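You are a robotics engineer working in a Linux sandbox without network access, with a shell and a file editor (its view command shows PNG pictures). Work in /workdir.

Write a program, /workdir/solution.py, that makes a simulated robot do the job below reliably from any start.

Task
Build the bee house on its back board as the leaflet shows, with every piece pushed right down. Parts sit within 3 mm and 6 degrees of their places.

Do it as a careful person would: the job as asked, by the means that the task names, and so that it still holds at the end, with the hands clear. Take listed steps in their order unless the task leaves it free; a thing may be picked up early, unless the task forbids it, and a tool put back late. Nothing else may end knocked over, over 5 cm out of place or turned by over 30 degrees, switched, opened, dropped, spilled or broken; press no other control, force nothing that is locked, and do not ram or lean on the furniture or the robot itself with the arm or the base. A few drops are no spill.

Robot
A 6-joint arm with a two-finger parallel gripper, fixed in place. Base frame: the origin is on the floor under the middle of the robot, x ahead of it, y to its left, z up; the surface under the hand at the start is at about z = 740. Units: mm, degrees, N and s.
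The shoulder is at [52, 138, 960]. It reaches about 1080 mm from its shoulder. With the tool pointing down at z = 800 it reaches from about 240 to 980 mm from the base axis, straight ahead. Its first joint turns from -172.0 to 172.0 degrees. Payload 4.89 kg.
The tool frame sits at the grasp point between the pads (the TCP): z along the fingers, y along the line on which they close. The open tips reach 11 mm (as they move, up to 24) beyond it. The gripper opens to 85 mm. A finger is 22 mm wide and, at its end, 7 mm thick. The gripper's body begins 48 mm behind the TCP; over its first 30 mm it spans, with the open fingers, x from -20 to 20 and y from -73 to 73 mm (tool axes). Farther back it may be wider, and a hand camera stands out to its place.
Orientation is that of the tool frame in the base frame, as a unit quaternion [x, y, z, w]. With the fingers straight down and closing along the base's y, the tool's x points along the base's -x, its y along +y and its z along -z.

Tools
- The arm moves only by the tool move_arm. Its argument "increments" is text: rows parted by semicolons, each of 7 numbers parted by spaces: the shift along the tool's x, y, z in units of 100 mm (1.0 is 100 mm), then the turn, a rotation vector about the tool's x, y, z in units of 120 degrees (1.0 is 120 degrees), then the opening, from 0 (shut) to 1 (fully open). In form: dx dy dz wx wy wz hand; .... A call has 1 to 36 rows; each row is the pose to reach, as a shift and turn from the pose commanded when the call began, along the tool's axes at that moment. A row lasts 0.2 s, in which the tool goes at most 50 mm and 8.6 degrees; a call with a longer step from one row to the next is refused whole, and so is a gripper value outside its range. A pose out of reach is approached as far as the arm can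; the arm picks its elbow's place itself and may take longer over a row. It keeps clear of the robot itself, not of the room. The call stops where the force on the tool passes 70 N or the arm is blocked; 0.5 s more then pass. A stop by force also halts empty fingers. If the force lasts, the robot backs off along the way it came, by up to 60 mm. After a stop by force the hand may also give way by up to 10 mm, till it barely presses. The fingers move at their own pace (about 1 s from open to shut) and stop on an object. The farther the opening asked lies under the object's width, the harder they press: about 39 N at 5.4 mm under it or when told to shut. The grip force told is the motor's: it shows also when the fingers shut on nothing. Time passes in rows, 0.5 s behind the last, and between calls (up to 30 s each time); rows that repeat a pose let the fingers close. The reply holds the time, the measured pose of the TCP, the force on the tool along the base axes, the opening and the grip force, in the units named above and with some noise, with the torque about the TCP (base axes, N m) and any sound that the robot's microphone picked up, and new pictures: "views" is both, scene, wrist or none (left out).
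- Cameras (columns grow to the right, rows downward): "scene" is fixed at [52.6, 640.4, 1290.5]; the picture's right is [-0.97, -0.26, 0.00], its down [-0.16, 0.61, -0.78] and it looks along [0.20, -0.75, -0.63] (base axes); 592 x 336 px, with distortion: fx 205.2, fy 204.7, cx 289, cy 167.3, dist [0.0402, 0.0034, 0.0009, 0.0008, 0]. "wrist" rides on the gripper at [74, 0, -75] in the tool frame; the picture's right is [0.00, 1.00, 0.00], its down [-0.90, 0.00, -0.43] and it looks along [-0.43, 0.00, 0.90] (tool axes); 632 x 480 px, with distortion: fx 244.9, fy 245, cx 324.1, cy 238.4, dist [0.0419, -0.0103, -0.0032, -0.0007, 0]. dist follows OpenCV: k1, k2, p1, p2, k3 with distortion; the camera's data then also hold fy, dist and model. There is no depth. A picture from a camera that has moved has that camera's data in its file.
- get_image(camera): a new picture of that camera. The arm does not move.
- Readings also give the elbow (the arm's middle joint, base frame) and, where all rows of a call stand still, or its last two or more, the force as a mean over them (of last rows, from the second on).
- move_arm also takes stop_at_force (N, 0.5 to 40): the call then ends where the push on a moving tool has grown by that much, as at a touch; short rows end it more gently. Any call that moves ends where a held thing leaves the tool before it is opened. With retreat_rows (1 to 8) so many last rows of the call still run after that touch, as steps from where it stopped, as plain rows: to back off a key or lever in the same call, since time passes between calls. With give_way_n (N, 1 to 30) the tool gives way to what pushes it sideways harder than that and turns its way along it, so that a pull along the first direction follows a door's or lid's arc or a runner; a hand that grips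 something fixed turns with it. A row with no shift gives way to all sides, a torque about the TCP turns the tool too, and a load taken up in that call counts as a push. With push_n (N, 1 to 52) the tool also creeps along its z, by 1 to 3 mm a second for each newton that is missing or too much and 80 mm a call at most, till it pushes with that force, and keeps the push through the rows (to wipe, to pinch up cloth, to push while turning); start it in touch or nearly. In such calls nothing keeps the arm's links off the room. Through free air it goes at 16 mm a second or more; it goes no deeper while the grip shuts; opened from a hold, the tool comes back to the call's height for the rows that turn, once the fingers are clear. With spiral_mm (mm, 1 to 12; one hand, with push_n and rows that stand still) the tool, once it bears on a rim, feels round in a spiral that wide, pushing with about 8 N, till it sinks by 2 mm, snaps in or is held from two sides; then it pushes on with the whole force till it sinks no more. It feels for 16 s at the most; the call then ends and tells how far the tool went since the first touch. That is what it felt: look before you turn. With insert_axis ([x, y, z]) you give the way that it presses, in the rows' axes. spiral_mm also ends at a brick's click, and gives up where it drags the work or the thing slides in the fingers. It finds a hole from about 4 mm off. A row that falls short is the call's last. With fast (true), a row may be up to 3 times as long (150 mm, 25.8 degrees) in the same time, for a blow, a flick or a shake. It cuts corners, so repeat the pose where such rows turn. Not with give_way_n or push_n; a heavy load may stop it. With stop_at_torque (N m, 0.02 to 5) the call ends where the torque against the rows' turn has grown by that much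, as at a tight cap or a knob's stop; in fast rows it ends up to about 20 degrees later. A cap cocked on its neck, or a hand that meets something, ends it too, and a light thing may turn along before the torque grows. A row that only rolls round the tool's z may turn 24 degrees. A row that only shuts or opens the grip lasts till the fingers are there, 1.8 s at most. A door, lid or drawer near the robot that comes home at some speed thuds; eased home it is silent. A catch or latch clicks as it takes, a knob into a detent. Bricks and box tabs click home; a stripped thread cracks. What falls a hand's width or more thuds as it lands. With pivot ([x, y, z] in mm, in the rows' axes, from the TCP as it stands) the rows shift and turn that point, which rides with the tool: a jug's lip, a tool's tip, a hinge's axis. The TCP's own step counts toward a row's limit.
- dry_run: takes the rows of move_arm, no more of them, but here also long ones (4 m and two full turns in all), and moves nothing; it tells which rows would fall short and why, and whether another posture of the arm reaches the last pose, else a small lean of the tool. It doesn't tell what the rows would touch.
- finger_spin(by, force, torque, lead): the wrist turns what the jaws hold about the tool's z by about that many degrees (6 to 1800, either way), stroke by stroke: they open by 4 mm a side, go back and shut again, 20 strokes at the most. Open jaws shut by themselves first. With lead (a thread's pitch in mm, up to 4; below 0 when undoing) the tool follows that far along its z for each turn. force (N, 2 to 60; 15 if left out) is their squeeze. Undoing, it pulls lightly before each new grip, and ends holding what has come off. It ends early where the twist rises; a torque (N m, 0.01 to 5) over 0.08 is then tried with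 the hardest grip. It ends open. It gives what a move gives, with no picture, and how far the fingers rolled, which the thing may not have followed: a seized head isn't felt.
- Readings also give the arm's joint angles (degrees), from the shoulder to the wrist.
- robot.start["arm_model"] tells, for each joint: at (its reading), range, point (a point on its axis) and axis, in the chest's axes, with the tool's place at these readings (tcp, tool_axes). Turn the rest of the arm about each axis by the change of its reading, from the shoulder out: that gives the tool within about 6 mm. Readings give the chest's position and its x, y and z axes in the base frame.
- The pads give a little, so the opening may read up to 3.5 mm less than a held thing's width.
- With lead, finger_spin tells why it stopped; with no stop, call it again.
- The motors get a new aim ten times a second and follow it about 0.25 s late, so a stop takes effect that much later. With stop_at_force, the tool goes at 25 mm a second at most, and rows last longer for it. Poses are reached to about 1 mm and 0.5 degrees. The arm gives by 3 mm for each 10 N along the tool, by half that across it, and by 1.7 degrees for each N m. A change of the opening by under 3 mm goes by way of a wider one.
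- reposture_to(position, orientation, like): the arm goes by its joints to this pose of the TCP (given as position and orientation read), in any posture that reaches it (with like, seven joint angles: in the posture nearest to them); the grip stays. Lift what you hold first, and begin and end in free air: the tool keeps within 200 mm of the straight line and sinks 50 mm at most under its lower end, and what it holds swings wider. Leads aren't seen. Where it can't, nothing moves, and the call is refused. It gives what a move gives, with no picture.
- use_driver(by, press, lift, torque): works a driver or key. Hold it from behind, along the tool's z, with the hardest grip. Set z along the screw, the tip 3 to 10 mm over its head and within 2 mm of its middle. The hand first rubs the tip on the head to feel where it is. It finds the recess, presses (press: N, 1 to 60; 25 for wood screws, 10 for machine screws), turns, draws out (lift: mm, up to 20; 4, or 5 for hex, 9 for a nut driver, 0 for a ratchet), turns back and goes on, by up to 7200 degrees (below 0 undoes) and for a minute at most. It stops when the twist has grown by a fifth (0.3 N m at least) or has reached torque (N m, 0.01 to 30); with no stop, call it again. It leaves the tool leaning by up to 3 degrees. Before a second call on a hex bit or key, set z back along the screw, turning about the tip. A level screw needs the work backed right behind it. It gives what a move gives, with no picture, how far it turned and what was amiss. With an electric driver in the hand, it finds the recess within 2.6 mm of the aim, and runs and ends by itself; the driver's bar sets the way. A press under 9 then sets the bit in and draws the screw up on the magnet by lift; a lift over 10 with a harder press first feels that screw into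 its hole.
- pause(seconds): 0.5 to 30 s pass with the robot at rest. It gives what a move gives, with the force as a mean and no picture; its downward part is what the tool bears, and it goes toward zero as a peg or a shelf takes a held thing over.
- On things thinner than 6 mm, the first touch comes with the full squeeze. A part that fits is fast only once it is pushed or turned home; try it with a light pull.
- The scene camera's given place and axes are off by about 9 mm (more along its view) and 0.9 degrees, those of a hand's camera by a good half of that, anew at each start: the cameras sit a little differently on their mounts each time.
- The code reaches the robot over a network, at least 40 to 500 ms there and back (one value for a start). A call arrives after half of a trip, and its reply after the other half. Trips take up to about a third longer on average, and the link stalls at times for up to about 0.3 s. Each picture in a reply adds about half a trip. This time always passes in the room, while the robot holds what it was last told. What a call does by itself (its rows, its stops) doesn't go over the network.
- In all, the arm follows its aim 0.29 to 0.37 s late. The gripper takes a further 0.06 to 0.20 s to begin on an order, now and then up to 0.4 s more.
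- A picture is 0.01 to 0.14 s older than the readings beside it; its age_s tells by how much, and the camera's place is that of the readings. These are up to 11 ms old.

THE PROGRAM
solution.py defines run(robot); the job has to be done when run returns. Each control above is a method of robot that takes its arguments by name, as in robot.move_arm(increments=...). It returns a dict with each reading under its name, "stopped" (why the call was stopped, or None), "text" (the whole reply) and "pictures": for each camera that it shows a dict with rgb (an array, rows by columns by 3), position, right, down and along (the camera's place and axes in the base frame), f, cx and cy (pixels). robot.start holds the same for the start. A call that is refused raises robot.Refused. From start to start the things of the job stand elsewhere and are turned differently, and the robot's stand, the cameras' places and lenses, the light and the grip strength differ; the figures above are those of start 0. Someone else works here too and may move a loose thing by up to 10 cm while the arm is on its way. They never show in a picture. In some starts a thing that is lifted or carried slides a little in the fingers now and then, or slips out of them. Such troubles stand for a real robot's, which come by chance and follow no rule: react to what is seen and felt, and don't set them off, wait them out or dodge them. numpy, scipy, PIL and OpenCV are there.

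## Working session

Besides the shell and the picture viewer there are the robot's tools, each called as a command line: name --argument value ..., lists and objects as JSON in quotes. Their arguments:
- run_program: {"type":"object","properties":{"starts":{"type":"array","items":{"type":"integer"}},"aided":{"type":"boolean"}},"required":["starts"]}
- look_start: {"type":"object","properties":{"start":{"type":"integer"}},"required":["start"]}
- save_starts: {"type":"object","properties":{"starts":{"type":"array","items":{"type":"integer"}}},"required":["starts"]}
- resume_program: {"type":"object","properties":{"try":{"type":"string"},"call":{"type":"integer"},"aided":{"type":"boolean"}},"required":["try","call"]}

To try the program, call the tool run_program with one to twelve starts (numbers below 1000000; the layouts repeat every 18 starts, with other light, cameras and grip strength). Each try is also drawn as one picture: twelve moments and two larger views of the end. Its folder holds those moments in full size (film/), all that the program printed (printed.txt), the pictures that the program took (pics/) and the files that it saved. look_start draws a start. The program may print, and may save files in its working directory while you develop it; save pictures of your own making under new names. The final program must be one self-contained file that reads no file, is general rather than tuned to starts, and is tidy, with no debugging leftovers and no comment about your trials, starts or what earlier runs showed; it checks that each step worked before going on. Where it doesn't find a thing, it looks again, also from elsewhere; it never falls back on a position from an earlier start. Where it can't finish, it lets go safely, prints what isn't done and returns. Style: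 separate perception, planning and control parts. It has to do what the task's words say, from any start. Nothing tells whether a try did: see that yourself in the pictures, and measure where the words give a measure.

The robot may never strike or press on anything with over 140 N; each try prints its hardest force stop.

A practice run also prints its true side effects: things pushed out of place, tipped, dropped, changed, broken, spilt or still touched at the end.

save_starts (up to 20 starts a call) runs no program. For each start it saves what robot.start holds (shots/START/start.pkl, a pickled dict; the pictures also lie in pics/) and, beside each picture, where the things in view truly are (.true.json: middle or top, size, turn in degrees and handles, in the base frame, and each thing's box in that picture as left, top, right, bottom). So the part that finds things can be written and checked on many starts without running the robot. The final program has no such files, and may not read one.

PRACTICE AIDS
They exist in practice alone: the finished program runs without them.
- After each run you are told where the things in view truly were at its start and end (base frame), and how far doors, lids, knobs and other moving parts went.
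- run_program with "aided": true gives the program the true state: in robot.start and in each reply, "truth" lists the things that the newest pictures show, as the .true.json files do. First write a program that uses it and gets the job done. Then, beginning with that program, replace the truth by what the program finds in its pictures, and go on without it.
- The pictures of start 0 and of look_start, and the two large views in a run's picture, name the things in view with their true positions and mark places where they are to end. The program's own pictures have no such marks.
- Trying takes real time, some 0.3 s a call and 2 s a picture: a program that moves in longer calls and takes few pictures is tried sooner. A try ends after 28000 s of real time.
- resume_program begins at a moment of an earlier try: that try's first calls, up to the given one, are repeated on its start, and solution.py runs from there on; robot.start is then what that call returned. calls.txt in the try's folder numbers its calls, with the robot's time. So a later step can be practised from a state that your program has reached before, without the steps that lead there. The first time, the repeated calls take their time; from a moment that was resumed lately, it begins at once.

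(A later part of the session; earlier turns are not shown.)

```bash
cd /workdir && ls && ls src dev runs && wc -l src/*.py && cat src/00_head.py src/10_kit.py
```

```text
dev
pics
runs
shots
solution.py
src
start0
dev:
a.png
a18.png
a23.png
b.png
base.py
build.py
c.png
ef.py
job1.py
lib.py
meas1.py
meas2.py
meas3.py
mont.py
ortho.py
src_bak1
src_bak2
t1.py
t10.py
t11.py
t2.py
t3.py
t4.py
t5.py
t6.py
t7.py
t8.py
t9.py
trace.py
world18.pkl
world19.pkl
world21.pkl
world23.pkl
world24.pkl
world26.pkl
x.pkl
x2.pkl

runs:
002_start1
003_start0
004_start0
005_start18
005_start19
005_start21
005_start23
005_start24
005_start26
006_start24
007_start21
007_start23
008_start21
008_start23
009_start35
009_start36
009_start41
009_start44
010_start37
010_start38
010_start39
010_start40
010_start42
010_start43
010_start45
010_start46

src:
00_head.py
10_kit.py
20_vision.py
30_find.py
35_scene.py
40_plan.py
50_arm.py
60_job.py
  123 src/00_head.py
  280 src/10_kit.py
  242 src/20_vision.py
  241 src/30_find.py
  189 src/35_scene.py
  289 src/40_plan.py
   74 src/50_arm.py
  344 src/60_job.py
 1782 total
"""Builds the bee house on its back board, step by step as the leaflet shows.

Parts of the program:
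  kit         the shapes of the pieces and their places in the house
  perception  wrist pictures, edge fitting, camera calibration, finding things
  planning    reach, clearance of the hand, grasps, free places on the table
  control     arm motions
  job         the leaflet's steps, each with its check and its recovery

Lengths are in mm, angles in degrees, forces in N. A pose is a 4 x 4 matrix.
"""
import collections
import functools
import itertools

import cv2
import numpy as np
from scipy import fft, ndimage
from scipy.spatial.transform import Rotation

UP = np.array([0.0, 0.0, 1.0])


# ======================================================================================
# Geometry
# ======================================================================================

def unit(v):
    return v / (np.linalg.norm(v, axis=-1, keepdims=True) + 1e-12)


def wrap(angle, period=360.0):
    return (angle + period / 2) % period - period / 2


def turn(axis, angle):
    return cv2.Rodrigues(np.radians(np.asarray(axis, float) * angle))[0]


def pose(rotation=None, position=(0, 0, 0)):
    result = np.eye(4)
    if rotation is not None:
        result[:3, :3] = rotation
    result[:3, 3] = position
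    return result


def flat_pose(x, y, z, yaw=0.0):
    return pose(turn(UP, yaw), (x, y, z))


def inverse(frame):
    return pose(frame[:3, :3].T, -frame[:3, :3].T @ frame[:3, 3])


def apply(frame, points):
    return np.asarray(points, float) @ frame[:3, :3].T + frame[:3, 3]


def shifted(frame, offset):
    return pose(frame[:3, :3], frame[:3, 3] + offset)


def about(pivot, rotation):
    """The motion that turns about a point."""
    return pose(rotation, pivot - rotation @ pivot)


def yaw_of(frame):
    return np.degrees(np.arctan2(frame[1, 0], frame[0, 0]))


def angle_between(a, b):
    return np.degrees(np.arccos(np.clip(np.dot(unit(a), unit(b)), -1, 1)))


def rotation_vector(rotation):
    return Rotation.from_matrix(rotation).as_rotvec(degrees=True)


def rectangle(length, width, x=0.0, y=0.0):
    return np.array([(-1, -1), (1, -1), (1, 1), (-1, 1)]) * (length / 2, width / 2) + (x, y)


def ring(radius, count, x=0.0, y=0.0):
    angles = np.arange(count) * 2 * np.pi / count
    return np.c_[x + radius * np.cos(angles), y + radius * np.sin(angles)]


class Solid:
    """A convex body, as the planes that bound it, and a ball that holds it."""

    def __init__(self, normals, offsets, centre, radius):
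        self.normals, self.offsets, self.centre, self.radius = normals, offsets, centre, radius

    @classmethod
    def prism(cls, outline, bottom, top):
        sides = np.roll(outline, -1, axis=0) - outline
        normals = unit(np.c_[sides[:, 1], -sides[:, 0]])
        middle = outline.mean(axis=0)
        radius = np.hypot(np.linalg.norm(outline - middle, axis=1).max(), (top - bottom) / 2)
        return cls(np.vstack([np.c_[normals, np.zeros(len(normals))], UP, -UP]),
                   np.r_[(normals * outline).sum(axis=1), top, -bottom],
                   np.r_[middle, (bottom + top) / 2], radius)

    def moved(self, frame):
        normals = self.normals @ frame[:3, :3].T
        return Solid(normals, self.offsets + normals @ frame[:3, 3], apply(frame, self.centre), self.radius)

    def distance(self, points):
        """A lower bound of each point's distance; negative inside."""
        return (points @ self.normals.T - self.offsets).max(axis=-1)

    def hides(self, points, eye, margin):
        """Tells for each point whether the solid, grown by margin, lies between it and the eye."""
        outside = points @ self.normals.T - self.offsets - margin
        rate = (eye - points) @ self.normals.T
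        with np.errstate(divide="ignore", invalid="ignore"):
            crossing = -outside / rate
        enters = np.where(rate < 0, crossing, 0).max(axis=1)
        leaves = np.where(rate > 0, crossing, 1).min(axis=1)
        return np.maximum(enters, 0) < np.minimum(leaves, 1)


# ======================================================================================
# The kit
# ======================================================================================

BACK_THICKNESS = 18.0
PEG_HEIGHT = 22.0
HOUSE_HEIGHT = 73.0
SOCKET = (0.0, 168.0)
HOLE_FLOOR = 6.0                    # the floor of the block's big holes, over its foot
SOCKET_FLOOR = 10.0
RACK_FLOOR = 4.0
PLAIN, HOLE, ROUGH = range(3)       # kinds of edges: any step, dark inside, dark and ragged inside
TUBE_HOLES = [(-28, 12.5), (0, 12.5), (28, 12.5), (-42, -12.5), (-14, -12.5), (14, -12.5), (42, -12.5)]


class Shape:
    """A kind of piece. Its origin is in the middle of its foot, and z is up when it stands."""

    def __init__(self, name, length, width, height, symmetry):
        self.name, self.length, self.width, self.height = name, length, width, height
        self.symmetry = symmetry        # the turn about z that leaves it the same; 0 for any
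        self.solids, self.holes = [], []
        self.rods, self.ball = [], None     # round surfaces, whose outline depends on the view
        self.points, self.tangents = np.zeros((0, 3)), np.zeros((0, 3))
        self.kinds, self.weights = np.zeros(0, int), np.zeros(0)

    def add_edge(self, points, tangents, weight, kind=PLAIN):
        self.points = np.vstack([self.points, points])
        self.tangents = np.vstack([self.tangents, np.broadcast_to(tangents, points.shape)])
        self.weights = np.r_[self.weights, np.full(len(points), weight)]
        self.kinds = np.r_[self.kinds, np.full(len(points), kind)]

    def add_line(self, start, end, weight, spacing=7.0):
        start, end = np.array(start, float), np.array(end, float)
        count = max(3, int(np.linalg.norm(end - start) / spacing))
        steps = np.arange(1, count + 1)[:, None] / (count + 1)
        self.add_edge(start + steps * (end - start), unit(end - start), weight)

    def add_circle(self, x, y, z, radius, weight, kind=PLAIN):
        spokes = ring(1.0, int(np.clip(2 * radius, 8, 24)))
        flat = np.zeros(len(spokes))
        self.add_edge(np.c_[(x, y) + radius * spokes, flat + z], np.c_[-spokes[:, 1], spokes[:, 0], flat],
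                      weight, kind)

    def add_prism(self, outline, top):
        self.solids.append(Solid.prism(outline, 0, top))
        for a, b in zip(outline, np.roll(outline, -1, axis=0)):
            self.add_line((*a, top), (*b, top), 1.0)
            self.add_line((*a, 0), (*b, 0), 0.4, spacing=12)
            self.add_line((*a, 0), (*a, top), 0.6, spacing=12)
        return self

    def add_cylinder(self, radius, bottom, top, x=0.0, y=0.0, weight=1.0, chamfer=0.0, undercut=0.0):
        self.solids.append(Solid.prism(ring(radius, 16, x, y), bottom, top))
        self.rods.append((x, y, radius, bottom, top, 0.7 * weight))
        self.add_circle(x, y, top, radius - chamfer, weight)
        self.add_circle(x, y, bottom + undercut, radius - 0.3 * (not undercut), 0.4 * weight)
        return self

    def add_holes(self, places, radius, through=True, top=None):
        for x, y in places:
            self.holes.append((x, y, radius))
            self.add_circle(x, y, top or self.height, radius, 1.5, kind=HOLE)
            if through:
                self.add_circle(x, y, 0, radius, 1.5, kind=HOLE)
        return self

    def edges(self, eye):
        """Points on the edges seen from eye (own frame), with tangents, weights and kinds."""
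        points, tangents, weights = [self.points], [self.tangents], [self.weights]
        for x, y, radius, bottom, top, weight in self.rods:
            away = eye[:2] - (x, y)
            if np.linalg.norm(away) > 3 * radius:
                spread = np.arccos(radius / np.linalg.norm(away))
                count = max(2, int((top - bottom) / 8))
                heights = np.linspace(bottom, top, count + 2)[1:-1]
                for angle in np.arctan2(away[1], away[0]) + np.array([-spread, spread]):
                    foot = (x + radius * np.cos(angle), y + radius * np.sin(angle))
                    points.append(np.c_[np.tile(foot, (count, 1)), heights])
                    tangents.append(np.tile(UP, (count, 1)))
                    weights.append(np.full(count, weight))
        kinds = np.r_[self.kinds, np.full(sum(map(len, points[1:])), PLAIN)]
        if self.ball:
            centre, radii = self.ball
            away = (eye - centre) / radii
            far = np.linalg.norm(away)
            first = unit(np.cross(away, (0.3, 0.9, 0.1)))
            axes = np.array([first, np.cross(away / far, first)])
            spokes = ring(1.0, 40)
            points.append(centre + radii * (away / far ** 2 + np.sqrt(max(1 - far ** -2, 0)) * spokes @ axes))
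            tangents.append(unit(radii * (np.c_[-spokes[:, 1], spokes[:, 0]] @ axes)))
            weights.append(np.ones(len(spokes)))
            kinds = np.r_[kinds, np.full(len(spokes), ROUGH)]
        return np.vstack(points), np.vstack(tangents), np.concatenate(weights), kinds


def make_board(name, length, hole_offset):
    board = Shape(name, length, 16, 55, 180).add_prism(rectangle(length - 0.2, 15.85), 54.9)
    return board.add_holes([(-hole_offset, 0), (hole_offset, 0)], 4.42, top=54.9)


def make_cone():
    cone = Shape("pine cone", 35, 35, 51, 0)
    cone.solids.append(Solid.prism(ring(10.5, 12), 0, 12))
    cone.rods.append((0, 0, 10.5, 0, 9, 1.0))
    cone.add_circle(0, 0, 0, 10.5, 1.0)
    cone.ball = (np.array([0, 0, 28.0]), np.array([17.5, 17.5, 23.0]))
    cone.solids += [Solid.prism(ring(radius, 12), 28 - half, 28 + half)
                    for radius, half in ((16.5, 6), (13.5, 14), (8, 20))]
    return cone


def make_back_board():
    """Its origin is under the middle of the house's lower edge, and y points at the ridge."""
    back = Shape("back board", 156, 230, BACK_THICKNESS, 360)
    back.add_prism(np.array([(-78, 0), (78, 0), (78, 152), (0, 230), (-78, 152)], float), BACK_THICKNESS)
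    back.add_holes([SOCKET], 13.3, through=False)
    pairs = [(55, 8), (70, 36), (70, 106), (50, 63.5), (44, 87), (30, 121), (71.07, 147.6), (32.88, 185.8)]
    for x, y in [(side * x, y) for x, y in pairs for side in (-1, 1)] + [(0, 218.7)]:
        back.add_cylinder(3.7, BACK_THICKNESS, BACK_THICKNESS + PEG_HEIGHT - 0.6, x, y, weight=0.5)
    return back


def make_leaflet():
    """Its origin is in the middle of its lower edge, and y points out of its back."""
    leaflet = Shape("leaflet", 420, 60, 297, 360)
    leaflet.solids.append(Solid.prism(rectangle(430, 60, 0, 30), 0, 300))
    leaflet.add_line((-210, 0, 0), (210, 0, 0), 1.0)
    for x in (-210, 210):
        leaflet.add_line((x, 0, 0), (x, 0, 200), 1.0, spacing=4)
    return leaflet


BACK = make_back_board()
BLOCK = (Shape("nesting block", 120, 58, 28, 360).add_prism(rectangle(120, 58), 28)
         .add_holes(TUBE_HOLES, 10.05, through=False).add_holes([(-50, 16), (50, 16)], 4.5))
TUBE = (Shape("bamboo tube", 17.6, 17.6, 48.8, 0).add_cylinder(8.9, 0, 48.8, chamfer=0.1, undercut=1.6)
        .add_holes([(0, 0)], 5.15))
LOG = (Shape("drilled log", 43, 43, 50, 60).add_cylinder(21.7, 0, 50, chamfer=0.65)
       .add_holes([(0, 0)], 4.2).add_holes(ring(12.8, 6), 2.5, through=False))
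CONE = make_cone()
FLOOR = make_board("floor board", 156, 55)
SHELF = make_board("shelf board", 122, 44)
SIDE = make_board("side board", 108, 35)
ROOF = make_board("roof board", 130, 27)
RIDGE = Shape("ridge post", 16, 16, 55, 90).add_prism(rectangle(16, 16), 55).add_holes([(0, 0)], 4.5)
RACK = (Shape("tube rack", 180, 84, 12, 360).add_prism(rectangle(180, 84), 12)
        .add_holes([(23 * k, -23 if k % 2 else 23) for k in range(-3, 4)], 10.5, through=False))
LEAFLET, LEAFLET_LEAN = make_leaflet(), 26.0
REVERSIBLE = (FLOOR, SHELF, SIDE, ROOF, RIDGE, TUBE)        # the same upside down
ROUND = (TUBE, LOG, CONE)
BUILT_IN = (BLOCK, CONE, RIDGE)     # later pieces shade or hem them in
PIECES = {BLOCK: 1, TUBE: 7, LOG: 2, CONE: 1, FLOOR: 1, SHELF: 1, SIDE: 2, ROOF: 2, RIDGE: 1}


class Body:
    """A thing of some shape at some pose in the base frame."""

    def __init__(self, shape, frame):
        self.shape, self.frame = shape, frame
        self.evidence = 0.0     # how much of its edges the pictures of the last fit should show
        self.quality = 0.0      # the share of that which they did show

    @property
    def middle(self):
        return apply(self.frame, (0, 115 if self.shape is BACK else 0, self.shape.height / 2))

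    def solids(self):
        return [solid.moved(self.frame) for solid in self.shape.solids]

    def hull(self):
        """Points that show how far it reaches."""
        points = self.shape.points
        if self.shape.ball:
            centre, radii = self.shape.ball
            points = np.vstack([points, centre + radii * unit(np.mgrid[-2:3, -2:3, -2:3].reshape(3, -1).T)])
        return apply(self.frame, points)


def solids_of(bodies, but=None):
    return [solid for body in bodies if body is not but for solid in body.solids()]


def twins(shape):
    """The motions that leave a piece the same."""
    turns = [pose(turn(UP, yaw)) for yaw in range(0, 360, shape.symmetry or 15)]
    flip = about(shape.height / 2 * UP, turn((1, 0, 0), 180))
    return turns + [each @ flip for each in turns if shape in REVERSIBLE]


def resting_poses(shape):
    """The ways in which a piece can rest on the origin, standing first."""
    tips = [((0, 1, 0), angle) for angle in ((0, 76, 102) if shape is CONE else (0, 90))]
    if shape.length > shape.width:
        tips += [((1, 0, 0), 90)]
    if shape is BLOCK:
        tips += [((1, 0, 0), -90), ((0, 1, 0), -90)]
    if shape in (BLOCK, LOG):
        tips += [((1, 0, 0), 180)]
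    bodies = [Body(shape, pose(turn(*tip))) for tip in tips]
    return [shifted(body.frame, (*-body.middle[:2], -body.hull()[:, 2].min())) for body in bodies]


def turns_needed(shape, frame):
    """How many quarter turns in the hand it takes to stand a piece up."""
    x, y, z = frame[2, :3]
    if z > 0.8 or (z < -0.8 and shape in REVERSIBLE):
        return 0
    return 1 if z > -0.8 and (abs(x) > abs(y) or shape.length == shape.width) else 2


# A step puts a piece at a place on its carrier. It meets its pegs or hole at the height entry over
# that place, and passes close neighbours on its way down by keeping aside (in the carrier's axes).
Step = collections.namedtuple("Step", "name shape carrier place entry aside")


def leaflet_steps():
    def on_pegs(name, shape, u, v, yaw=0.0, aside=(0, 0)):
        return Step(name, shape, BACK, flat_pose(u, v, BACK_THICKNESS, yaw), PEG_HEIGHT, (*aside, 0))

    def in_hole(name, shape, carrier, u, v, floor):
        return Step(name, shape, carrier, flat_pose(u, v, floor), carrier.height - floor, (0, 0, 0))

    sides = (("left", -1), ("right", 1))
    return [on_pegs("nesting block", BLOCK, 0, 47.5),
            *(in_hole(f"bamboo tube {count}", TUBE, BLOCK, u, v, HOLE_FLOOR)
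              for count, (u, v) in enumerate(sorted(TUBE_HOLES), 1)),
            *(on_pegs(f"{name} log", LOG, 30 * side, 121) for name, side in sides),
            in_hole("pine cone", CONE, BACK, *SOCKET, SOCKET_FLOOR),
            on_pegs("shelf", SHELF, 0, 87),
            on_pegs("floor", FLOOR, 0, 8),
            *(on_pegs(f"{name} side", SIDE, 70 * side, 71, 90, (2 * side, 1.5)) for name, side in sides),
            on_pegs("ridge post", RIDGE, 0, 218.7, 45),
            *(on_pegs(f"{name} roof", ROOF, 51.97 * side, 166.7, -45 * side, (2.5 * side, -1.5))
              for name, side in sides)]


STEPS = leaflet_steps()


# The hand, in the tool frame.

FULL_GAP = 85.0


def finger_tip(gap):
    """How far the finger tips reach beyond the tool's origin at this opening."""
    return 24.3 - 13.3 * (gap / FULL_GAP) ** 2.4


def hand_boxes(gap):
    """Opposite corners of finger pads, finger backs, links, knuckles, palm, camera and wrist."""
    tip, half = finger_tip(gap), gap / 2
    finger = ((11, half, half + 7.5, tip - 38, tip), (8, half + 6, half + 11, tip - 8, tip - 3),
              (8, half + 6, half + 14, tip - 38, tip - 8),
              (14, half + 3, half + 22, tip - 52, tip - 32), (18, 0, half + 31, -50, tip - 46),
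              (18, 0, 62 + 0.26 * half, -85, -45))
    boxes = [((-x, side * inner, near), (x, side * outer, far))
             for side in (-1, 1) for x, inner, outer, near, far in finger]
    boxes += [((-38, -45, -170), (38, 45, -60)), ((40, -45, -120), (105, 45, -58)),
              ((-50, -50, -300), (50, 50, -170))]
    return np.sort(np.array(boxes, float), axis=1)


def hand_solids(gap):
    """The parts of the hand that the camera can see."""
    return [Solid.prism(rectangle(*(high - low)[:2], *(high + low)[:2] / 2), low[2], high[2])
            for low, high in hand_boxes(gap)[:-2]]


@functools.lru_cache(maxsize=None)
def hand_points(gap):
    """Points all over the hand's surface, closest together near the finger tips."""
    points = []
    for low, high in hand_boxes(gap):
        counts = np.ceil((high - low) / (4.0 if high[2] > -5 else 12.0 if high[2] > -100 else 25.0)).astype(int) + 1
        grid = np.stack(np.meshgrid(*map(np.linspace, low, high, counts)), axis=-1).reshape(-1, 3)
        points.append(grid[(np.isclose(grid, low) | np.isclose(grid, high)).any(axis=1)])
    return np.vstack(points)
```

```bash
cd /workdir && cat src/20_vision.py src/30_find.py
```

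```text
# ======================================================================================
# Perception: pictures and edge fitting
# ======================================================================================

class Mount:
    """What has to be added to the wrist camera's given pose to get its true one."""

    def __init__(self):
        self.correction = np.eye(4)


class View:
    """One wrist picture with the poses of camera and tool."""

    def __init__(self, reply, tool, mount):
        picture = reply["pictures"]["wrist"]
        self.rgb = np.asarray(picture["rgb"])[:, :, :3]
        self.smooth = cv2.GaussianBlur(self.rgb.astype(np.float32), (0, 0), 0.6)
        axes = Rotation.from_matrix(np.c_[picture["right"], picture["down"], picture["along"]]).as_matrix()
        self.given = pose(axes, picture["position"])
        self.focus = np.array([picture["f"], picture.get("fy", picture["f"])])
        self.centre = np.array([picture["cx"], picture["cy"]])
        self.distortion = np.asarray(picture.get("dist", np.zeros(5)), float)
        self.tool, self.gap, self.mount = tool, reply["finger_gap"], mount
        self.hand = [solid.moved(tool) for solid in hand_solids(self.gap)]
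        self._slopes = {}

    @property
    def camera(self):
        return self.given @ self.mount.correction

    @property
    def eye(self):
        return self.camera[:3, 3]

    def pixels(self, local):
        """Pixels of points given in the camera's frame; far outside for what it cannot see."""
        depth = np.maximum(local[..., 2], 1e-3)
        x, y = local[..., 0] / depth, local[..., 1] / depth
        square = x * x + y * y
        k1, k2, p1, p2, k3 = self.distortion
        gain = 1 + square * (k1 + square * (k2 + square * k3))
        bent = np.stack([x * gain + 2 * p1 * x * y + p2 * (square + 2 * x * x),
                         y * gain + 2 * p2 * x * y + p1 * (square + 2 * y * y)], axis=-1)
        return np.where((square < 2.8)[..., None], bent * self.focus + self.centre, -1e4)

    def project(self, points):
        return self.pixels(apply(inverse(self.camera), points))

    def inside(self, pixels, border=6):
        rows, columns = self.rgb.shape[:2]
        return ((pixels >= border) & (pixels < (columns - border, rows - border))).all(axis=-1)

    def sees(self, points, solids=(), hand_margin=1.5):
        """Tells which points are in the picture and not behind the hand or one of the solids."""
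        seen = self.inside(self.project(points))
        if not seen.any():
            return seen
        eye, middle = self.eye, points.mean(axis=0)
        spread = np.linalg.norm(points - middle, axis=1).max()
        for group, margin in ((self.hand, hand_margin), (solids, -0.5)):
            for solid in group:
                along = np.clip(np.dot(solid.centre - middle, eye - middle) / np.sum((eye - middle) ** 2), 0, 1)
                if np.linalg.norm(middle + along * (eye - middle) - solid.centre) < solid.radius + spread + 3:
                    seen &= ~solid.hides(points, eye, margin)
        return seen

    def sample(self, image, pixels, method=cv2.INTER_LINEAR):
        pixels = np.asarray(pixels, np.float32)
        grid = pixels.reshape(-1, pixels.shape[-2], 2)
        values = cv2.remap(image, grid[..., 0], grid[..., 1], method, borderMode=cv2.BORDER_REPLICATE)
        return values.reshape(pixels.shape[:-1] + image.shape[2:])

    def edge_strength(self, pixels, normals, blur):
        """How clearly (0 to 1) the picture shows an edge at these pixels, across these normals."""
        if blur not in self._slopes:
            image = cv2.GaussianBlur(np.log(self.smooth + 25), (0, 0), blur)
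            self._slopes[blur] = [cv2.Sobel(image, cv2.CV_32F, *way, scale=blur / 8) for way in ((1, 0), (0, 1))]
        right, down = (self.sample(slope, pixels) for slope in self._slopes[blur])
        across = np.linalg.norm(right * normals[..., :1] + down * normals[..., 1:], axis=-1)
        along = np.linalg.norm(right * normals[..., 1:] - down * normals[..., :1], axis=-1)
        across = np.maximum(across - along, 0)
        return across / (across + 0.08)

    def find_edges(self, pixels, normals, kinds, reach):
        """Offsets along the normals to the nearest clear edge, and that edge's contrast."""
        steps = np.arange(-reach - 1.5, reach + 1.51, 0.5)
        line = pixels[:, None] + steps[None, :, None] * normals[:, None]
        aside = np.c_[-normals[:, 1], normals[:, 0]][:, None]
        profile = sum(self.sample(self.smooth, line + k * aside, cv2.INTER_CUBIC) for k in (-0.8, 0, 0.8)) / 3
        rough = kinds == ROUGH
        if rough.any():
            wide = sum(self.sample(self.smooth, line[rough] + k * aside[rough]) for k in range(-3, 4)) / 7
            blue = np.minimum.accumulate(wide[:, ::-1, 2:], axis=1)[:, ::-1]
            profile[rough] = np.maximum(blue, 0.45 * blue[:, -1:])
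        change = profile[:, 2:] - profile[:, :-2]
        slope = np.linalg.norm(change, axis=2)
        before, here, after = slope[:, :-2], slope[:, 1:-1], slope[:, 2:]
        contrast = here / (profile[:, 2:-2].mean(axis=2) + 25)
        is_peak = (here >= after) & (here > before) & ((kinds[:, None] == PLAIN) | (change[:, 1:-1].sum(axis=2) > 0))
        steps = steps[2:-2]
        merit = is_peak * contrast / (contrast + 0.12) * np.exp(-0.5 * (steps / (0.7 * reach)) ** 2)
        best = (np.arange(len(pixels)), merit.argmax(axis=1))
        bend = np.minimum(before[best] - 2 * here[best] + after[best], -1e-6)
        offsets = steps[best[1]] + np.clip(0.25 * (before[best] - after[best]) / bend, -0.5, 0.5)
        return offsets, np.where(merit[best] > 0, contrast[best], 0)


def image_normals(view, points, tangents):
    """Pixels of edge points and the edges' normals there; those of a hole point out of it."""
    pixels = view.project(points)
    ahead = unit(view.project(points + 0.1 * tangents) - pixels)
    return pixels, np.stack([-ahead[..., 1], ahead[..., 0]], axis=-1)


def visible_edges(view, body, solids):
    """The edge points of a body that a view should show, in the base frame."""
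    points, tangents, weights, kinds = body.shape.edges(apply(inverse(body.frame), view.eye))
    tangents = np.where(((kinds == HOLE) & (points[:, 2] == 0))[:, None], -tangents, tangents)
    points, tangents = apply(body.frame, points), tangents @ body.frame[:3, :3].T
    sight = unit(points - view.eye)
    keep = view.sees(points, solids) & (np.abs((sight * tangents).sum(axis=1)) < 0.96)
    keep &= (kinds != HOLE) | (np.abs(sight @ body.frame[:3, 2]) > 0.3)
    return points[keep], tangents[keep], weights[keep], kinds[keep]


class Edges:
    """Where a view shows a body's edges, against where its pose says that they are."""

    LEAST_CONTRAST = 0.035

    def __init__(self, view, body, solids, reach, pivot=0.0):
        points, tangents, self.weights, kinds = visible_edges(view, body, solids)
        self.count = len(points)
        if not self.count:
            return
        pixels, normals = image_normals(view, points, tangents)
        self.offsets, contrast = view.find_edges(pixels, normals, kinds, reach)
        self.trust = self.weights * (contrast > self.LEAST_CONTRAST) * contrast / (contrast + 0.08)
        camera = view.camera
        local = apply(inverse(camera), points)
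        slack = 0.9 + (kinds == ROUGH) * 0.8 * view.focus[0] / local[:, 2]
        self.found = (contrast > self.LEAST_CONTRAST) & (np.abs(self.offsets) < slack)
        scaled = normals * view.focus
        pull = np.c_[scaled, -(scaled * local[:, :2]).sum(axis=1) / local[:, 2]] / local[:, 2:]
        push = pull @ camera[:3, :3].T
        # Pixels of offset for each mm and degree by which the body (about the pivot) or the camera moves.
        self.by_body = np.c_[push, np.radians(np.cross(points - pivot, push))]
        self.by_camera = -np.c_[pull, np.radians(np.cross(local, pull))]


def move_by(frame, pivot, change):
    """The pose after a shift (change[:3]) and a turn (change[3:]) about the pivot."""
    return shifted(about(pivot, turn(change[3:], 1)) @ frame, change[:3])


ON_TABLE = np.diag([30.0, 30, 0, 0, 0, 30])
ANY_POSE = np.diag([10.0, 10, 5, 5, 5, 10])


def fit(views, bodies, others=(), freedom=ON_TABLE, reaches=(5, 3, 2, 2), calibrate=False):
    """Moves the bodies, all as one, till their edges match the views, and rates the match.

    The columns of freedom are the motions that they may make, each as large as is likely.
    With calibrate, the camera's mount and the height of the table are fitted as well.
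    Returns the share of their edges that the views show.
    """
    fixed = solids_of(other for other in others if other not in bodies)
    size = freedom.shape[1]
    shared_freedom = np.array([8.0, 8, 8, 1, 1, 1, 8]) * calibrate
    moved = np.zeros(size + 7)
    for reach in reaches:
        solids, pivot, rows = fixed + solids_of(bodies), bodies[0].middle, []
        for body in bodies:
            seen = [edges for edges in (Edges(view, body, solids, reach, pivot) for view in views) if edges.count]
            rows += [np.c_[edges.offsets, edges.trust, edges.by_body @ freedom,
                           np.c_[edges.by_camera, edges.by_body[:, 2]] * shared_freedom] for edges in seen]
            body.evidence = sum(edges.weights.sum() for edges in seen)
            body.quality = sum(edges.weights @ edges.found for edges in seen) / max(body.evidence, 12)
        if not rows:
            break
        rows = np.vstack(rows)
        offsets, trust, slopes = rows[:, 0], rows[:, 1], rows[:, 2:]
        step = np.zeros(len(moved))
        for scale in (reach / 2, reach / 3, reach / 4, reach / 5):
            weighted = slopes.T * 2 * trust / (1 + ((offsets - slopes @ step) / scale) ** 2)
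            step = np.linalg.solve(np.eye(len(moved)) + weighted @ slopes, weighted @ offsets - moved)
        moved += step
        common = step[size:] * shared_freedom
        for body in bodies:
            body.frame = move_by(body.frame, pivot, freedom @ step[:size] + (0, 0, common[6], 0, 0, 0))
        if calibrate:
            mount = views[0].mount
            mount.correction = mount.correction @ pose(turn(common[3:6], 1), common[:3])
    return sum(body.quality * body.evidence for body in bodies) / max(sum(body.evidence for body in bodies), 12)


def best_poses(views, shape, frames, others=(), blur=1.5):
    """Rates many poses of a shape at once, by the edges that the views show there."""
    frames = np.asarray(frames)
    solids = solids_of(others)
    sums, counts = np.zeros(len(frames)), np.zeros(len(frames))
    _, groups = np.unique(np.round(frames[:, :3, :3].reshape(-1, 9), 3), axis=0, return_inverse=True)
    for group in range(groups.max() + 1):
        members = np.flatnonzero(groups.ravel() == group)
        body = Body(shape, pose(frames[members[0], :3, :3], frames[members, :3, 3].mean(axis=0)))
        shifts = frames[members, :3, 3] - body.frame[:3, 3]
        for view in views:
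            points, tangents, weights, _ = visible_edges(view, body, solids + body.solids()[:4])
            if len(points):
                _, normals = image_normals(view, points, tangents)
                sums[members] += view.edge_strength(view.project(points + shifts[:, None]), normals, blur) @ weights
                counts[members] += weights.sum()
    return sums / np.maximum(counts, 12)


def calibrate_on_fingers(views):
    """A first estimate of the camera's place, from where the open fingers are in its pictures."""
    view = views[0]
    still = np.median([each.smooth.mean(axis=2) for each in views], axis=0).astype(np.float32)
    pads = Shape("finger pads", 0, 0, 0, 0)
    inner, outer = view.gap / 2, view.gap / 2 + 7.3
    for side in (-1, 1):
        corners = [(11, outer, -4), (11, outer, 7.3), (11, inner, 7.3), (7, inner, 10.5),
                   (-7, inner, 10.5), (-11, inner, 6), (-11, inner, -26)]
        for index in (0, 1, 3, 5):
            start, end = (np.array(corner) * (1, side, 1) for corner in corners[index:index + 2][::side])
            pads.add_line(start, end, 1.0, spacing=1.2 if index == 1 else 3)
    to_camera = inverse(view.given) @ view.tool
    points, tangents = apply(to_camera, pads.points), pads.tangents @ to_camera[:3, :3].T
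    best = np.zeros(3)
    for span, step, blur in ((np.array([16, 16, 32]), 2.0, 2.0), (np.full(3, 3), 0.5, 1.0)):
        shifts = best + np.stack(np.meshgrid(*(np.arange(-s, s + 0.01, step) for s in span)), -1).reshape(-1, 3)
        pixels = view.pixels(points - shifts[:, None])
        ahead = unit(view.pixels(points + 0.1 * tangents - shifts[:, None]) - pixels)
        across = blur * np.stack([-ahead[..., 1], ahead[..., 0]], axis=-1)
        image = np.log(cv2.GaussianBlur(still, (0, 0), blur) + 25)
        rise = view.sample(image, pixels + across) - view.sample(image, pixels - across)
        best = shifts[rise.mean(axis=1).argmax()]
    view.mount.correction = pose(None, best)


# ======================================================================================
# Perception: finding things
# ======================================================================================

GOOD_MATCH = 0.62


class Patch:
    """A part of the table as a grid, onto which views are mapped at a chosen height."""

    TILE = 6

    def __init__(self, low, high, step=1.25):
        self.low, self.step = np.array(low[:2], float), step
        self.tiles = self.cells(np.ceil((np.array(high[:2]) - self.low) / (step * self.TILE)), self.TILE)
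        self.grid = self.cells(np.array(self.tiles.shape[1::-1]) * self.TILE, 1)

    @classmethod
    def around(cls, middle, span, step=1.25):
        return cls(middle[:2] - span, middle[:2] + span, step)

    def holds(self, point, margin=0):
        return np.all((self.grid[0, 0] - margin < point[:2]) & (point[:2] < self.grid[-1, -1] + margin))

    def cells(self, counts, size):
        axes = [low + self.step * (size * np.arange(count) + (size - 1) / 2) for low, count in zip(self.low, counts)]
        return np.stack(np.meshgrid(*axes), axis=-1)

    def maps(self, views, height):
        """For each view: the window that it covers, its colours there, and how well it sees each cell."""
        points = np.dstack([self.tiles, np.full(self.tiles.shape[:2], height)])
        for view in views:
            away = np.linalg.norm(points - view.eye, axis=2)
            steep = (view.eye[2] - height) / away
            seen = steep > 0.45
            if seen.any():
                seen[seen] = view.sees(points[seen], hand_margin=4)
            seen = ndimage.binary_erosion(seen, border_value=1)
            if seen.any():
                tiles = ndimage.find_objects(seen.astype(int))[0]
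                window = tuple(slice(s.start * self.TILE, s.stop * self.TILE) for s in tiles)
                worth, pixels = (cv2.resize(values.astype(np.float32), None, fx=self.TILE, fy=self.TILE)
                                 for values in ((seen * steep * (300 / away) ** 2)[tiles], view.project(points[tiles])))
                yield window, view.sample(view.smooth, pixels), worth

    def blend(self, views, height, rate, kind=np.float32):
        """The mean over the views of what rate makes of their colours."""
        sums, weights = np.zeros(self.grid.shape[:2], kind), np.zeros(self.grid.shape[:2], np.float32)
        for window, colours, worth in self.maps(views, height):
            sums[window] += worth * rate(colours)
            weights[window] += worth
        return sums / np.maximum(weights, 0.25)

    def peaks(self, image, least, apart):
        """Places of the image's peaks, the highest first."""
        is_peak = (image == ndimage.maximum_filter(image, int(apart / self.step) | 1)) & (image > least)
        return self.grid[is_peak][np.argsort(-image[is_peak])]

    def read(self, image, places):
        cells = (np.asarray(places)[..., :2] - self.low) / self.step
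        return ndimage.map_coordinates(image, [cells[..., 1], cells[..., 0]], order=1)


def spot_map(patch, views, height, radius, rim, gaps=0):
    """Rates each cell (0 to 1) as the middle of a dark spot with a lighter rim at this height."""
    def rate(colours):
        light = np.log(np.maximum(np.maximum(colours[..., 0], colours[..., 1]), colours[..., 2]) + 25)
        middle = cv2.GaussianBlur(light, (0, 0), 0.35 * radius / patch.step)
        around = [np.roll(light, np.round(offset).astype(int), (0, 1)) for offset in ring(rim / patch.step, 12)]
        around = np.sort(around, axis=0)[gaps] if gaps else np.min(around, axis=0)
        depth = np.maximum(around - middle, 0)
        return depth / (depth + 0.2)
    return patch.blend(views, height, rate)


def views_of(views, body, count=5):
    """The views that show most of a body, from nearest."""
    points = body.hull()[::3] + UP
    worth = np.array([view.sees(points).mean() / np.sum((view.eye - body.middle) ** 2) for view in views])
    return [views[index] for index in np.argsort(-worth)[:count] if worth[index] > 0]


def overlap(body, others):
    """Tells whether a body cuts into one of the others."""
    def reaches_into(first, second):
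        points = first.middle + 0.8 * (first.hull() - first.middle)
        points = np.vstack([points, (points + first.middle) / 2])
        return any((solid.distance(points) < -2).any() for solid in second.solids())
    near = [other for other in others if other is not body and np.linalg.norm(other.middle - body.middle) < 220
            and {body.shape, other.shape} != {TUBE, RACK}]
    return any(reaches_into(body, other) or reaches_into(other, body) for other in near)


def dark_spots(shape):
    """The marks by which a standing piece is found: their places, and what spot_map needs."""
    if shape is CONE:
        return np.zeros((1, 2)), (28, 15, 24, 4)
    holes = np.array(shape.holes)[:7]
    if shape in (BACK, BLOCK, RACK):
        return holes[:, :2], (shape.height, holes[0, 2], holes[0, 2] + 3.3)
    return holes[:, :2], (49.5 if shape in (TUBE, LOG) else 55, 4.5, 7)


def standing_guesses(patch, spots, shape, table):
    """Poses at which a piece might stand, the likeliest first."""
    marks, _ = dark_spots(shape)
    lifts = (0, RACK_FLOOR) if shape is TUBE else (0,)
    yaws = np.arange(0, shape.symmetry or 1, 3.0 if shape in (BACK, RIDGE, LOG) else 1.0)
    turns = np.array([turn(UP, yaw) for yaw in yaws])
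    offsets = np.einsum("nij,kj->nki", turns[:, :2, :2], marks)
    guesses = []
    for peak in patch.peaks(spots, 0.12, 9)[:120]:
        origins = peak - offsets[:, 0]
        depths = patch.read(spots, origins[:, None] + offsets)
        merit = np.sort(depths, axis=1)[:, :max(1, len(marks) // 2)].mean(axis=1)
        if len(marks) == 1:
            chosen = range(len(yaws))
        else:
            chosen = np.flatnonzero((merit == ndimage.maximum_filter1d(merit, 9)) & (merit > 0.08))
        if len(chosen):
            guesses += [(merit.max(), [pose(turns[k], (*origins[k], table + lift)) for k in chosen]) for lift in lifts]
    guesses.sort(key=lambda guess: -guess[0])
    return [frames for _, frames in guesses]


def find_standing(views, patch, table, wanted, known=(), least=GOOD_MATCH):
    """Finds up to wanted[shape] standing pieces of each shape that are not among the known."""
    found, maps = [], {}
    for shape in sorted(wanted, key=lambda shape: -shape.length):
        key = dark_spots(shape)[1]
        if key not in maps:
            maps[key] = spot_map(patch, views, table + key[0], *key[1:])
        others = list(known) + found
        matches, misses = [], 0
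        for frames in standing_guesses(patch, maps[key], shape, table):
            sure = [body for body in matches if body.quality > least + 0.13]
            if misses >= (2 if len(sure) >= wanted[shape] else 14):
                break
            frames = [frame for frame in frames if shape is BACK or not overlap(Body(shape, frame), others + sure)]
            near = views_of(views, Body(shape, frames[0]), 3) if frames else []
            if len(near) < 2:
                continue
            body = Body(shape, frames[best_poses(near, shape, frames, others, blur=2.0).argmax()])
            fit(views_of(views, body), [body], others, reaches=(8, 6, 4, 3) if shape is CONE else (4, 3, 2))
            misses += body.quality < least + 0.13
            if body.quality > least:
                matches.append(body)
        found += best_apart(matches, others, wanted[shape])
    return found


def best_apart(bodies, others, count):
    """The best matches that cut neither into each other nor into the others."""
    chosen = []
    for body in sorted(bodies, key=lambda body: -body.quality):
        if len(chosen) < count and not overlap(body, list(others) + chosen):
            chosen.append(body)
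    return chosen


def edge_map(patch, views, height):
    """The edges at a height: complex numbers whose angle is twice that of the edge's normal."""
    def rate(colours):
        light = cv2.GaussianBlur(np.log(colours + 25), (0, 0), 0.9)
        slope = (cv2.Sobel(light, cv2.CV_32F, 1, 0) + 1j * cv2.Sobel(light, cv2.CV_32F, 0, 1)) / 8
        doubled = (slope ** 2).sum(axis=2)
        return doubled / (np.abs(doubled) + 0.03 ** 2)
    return patch.blend(views, height, rate, np.complex64)


def outline_guesses(patch, views, bodies, period, spectra):
    """Level motions that may bring bodies, modelled over the origin, to where the views show them.

    The likeliest come first. spectra keeps the transformed edge maps for later calls.
    """
    eye, solids, parts = np.array([3.0, 2.0, 5000.0]), solids_of(bodies), []
    for body in bodies:
        points, tangents, weights, _ = body.shape.edges(apply(inverse(body.frame), eye))
        parts.append(np.c_[apply(body.frame, points), tangents @ body.frame[:3, :3].T, weights])
    edges = np.vstack(parts)
    edges = edges[(np.abs(edges[:, 5]) < 0.7) & (edges[:, 2] > edges[:, 2].min() + 3)]
    for solid in solids:
        edges = edges[~solid.hides(edges[:, :3], eye, -0.5)]
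    heights = 5 * np.round(edges[:, 2] / 5).astype(int)
    levels = [level for level in np.unique(heights) if np.mean(heights == level) > 0.08]
    size = [fft.next_fast_len(count) for count in patch.grid.shape[:2]]
    for level in levels:
        if level not in spectra:
            spectra[level] = fft.fft2(edge_map(patch, views, level), size)
    places, normals = edges[:, 0] + 1j * edges[:, 1], -edges[:, 6] * (edges[:, 3] + 1j * edges[:, 4]) ** 2
    best, best_yaw = np.zeros((2,) + patch.grid.shape[:2])
    for yaw in np.arange(0, period, min(100 * patch.step / np.abs(places).max(), 6)):
        spin, product = np.exp(1j * np.radians(yaw)), 0
        for level in levels:
            cells = np.round(places[heights == level] * spin / patch.step)
            template = np.zeros(size, np.complex64)
            np.add.at(template, (cells.imag.astype(int) % size[0], cells.real.astype(int) % size[1]),
                      normals[heights == level] * spin ** 2)
            product = product + spectra[level] * fft.fft2(template).conj()
        score = fft.ifft2(product).real[:best.shape[0], :best.shape[1]] / edges[:, 6].sum()
        best_yaw[score > best] = yaw
        best = np.maximum(best, score)
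    return [flat_pose(*peak, 0, patch.read(best_yaw, [peak])[0]) for peak in patch.peaks(best, 0.12, 8)[:60]]


def find_fallen(views, patch, floor, shape, known, freedom, spectra):
    """Matches for a piece that rests at the height floor in any way but standing."""
    matches = []
    for rest in resting_poses(shape)[1:]:
        rest = shifted(rest, floor * UP)
        period = 180 if shape in REVERSIBLE + (LOG,) else 360
        guesses = (Body(shape, motion @ rest)
                   for motion in outline_guesses(patch, views, [Body(shape, rest)], period, spectra))
        for body in itertools.islice((body for body in guesses if not overlap(body, known)), 6):
            near = views_of(views, body)
            if len(near) < 2:
                continue
            if shape in (LOG, CONE):
                frames = [about(body.middle, turn(UP, yaw)) @ body.frame @ pose(turn(UP, spin))
                          for yaw in (0, 180) for spin in range(0, shape.symmetry or 1, 10)]
                body.frame = frames[best_poses(near, shape, frames, known).argmax()]
            fit(near, [body], known, freedom, reaches=(6, 4, 3, 2))
            if body.quality > GOOD_MATCH:
                matches.append(body)
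    return matches


def find_leaflet(views, back, table):
    """The leaflet, which leans somewhere behind the back board, or None."""
    lean = pose(turn((0, 1, 0), LEAFLET_LEAN) @ turn(UP, -90))
    leaflet = Body(LEAFLET, flat_pose(*(back.middle[:2] + (250, -100)), table) @ lean)
    near = views_of(views, leaflet, 6)
    for spans, steps, blur in (((180, 300, 4), (4, 8, 2), 3.0), ((6, 12, 2), (1.5, 2, 0.5), 1.5)):
        xs, ys, yaws = (np.arange(-span, span + 0.01, step) for span, step in zip(spans, steps))
        frames = np.repeat([leaflet.frame], len(xs) * len(ys), axis=0)
        frames[:, :2, 3] += list(itertools.product(xs, ys))
        frames = np.concatenate([np.dstack([pose(turn(UP, yaw)) @ frames[..., :3], frames[..., 3:]]) for yaw in yaws])
        scores = best_poses(near, LEAFLET, frames, blur=blur)
        leaflet.frame = frames[scores.argmax()]
    return leaflet if scores.max() > 0.1 else None
```

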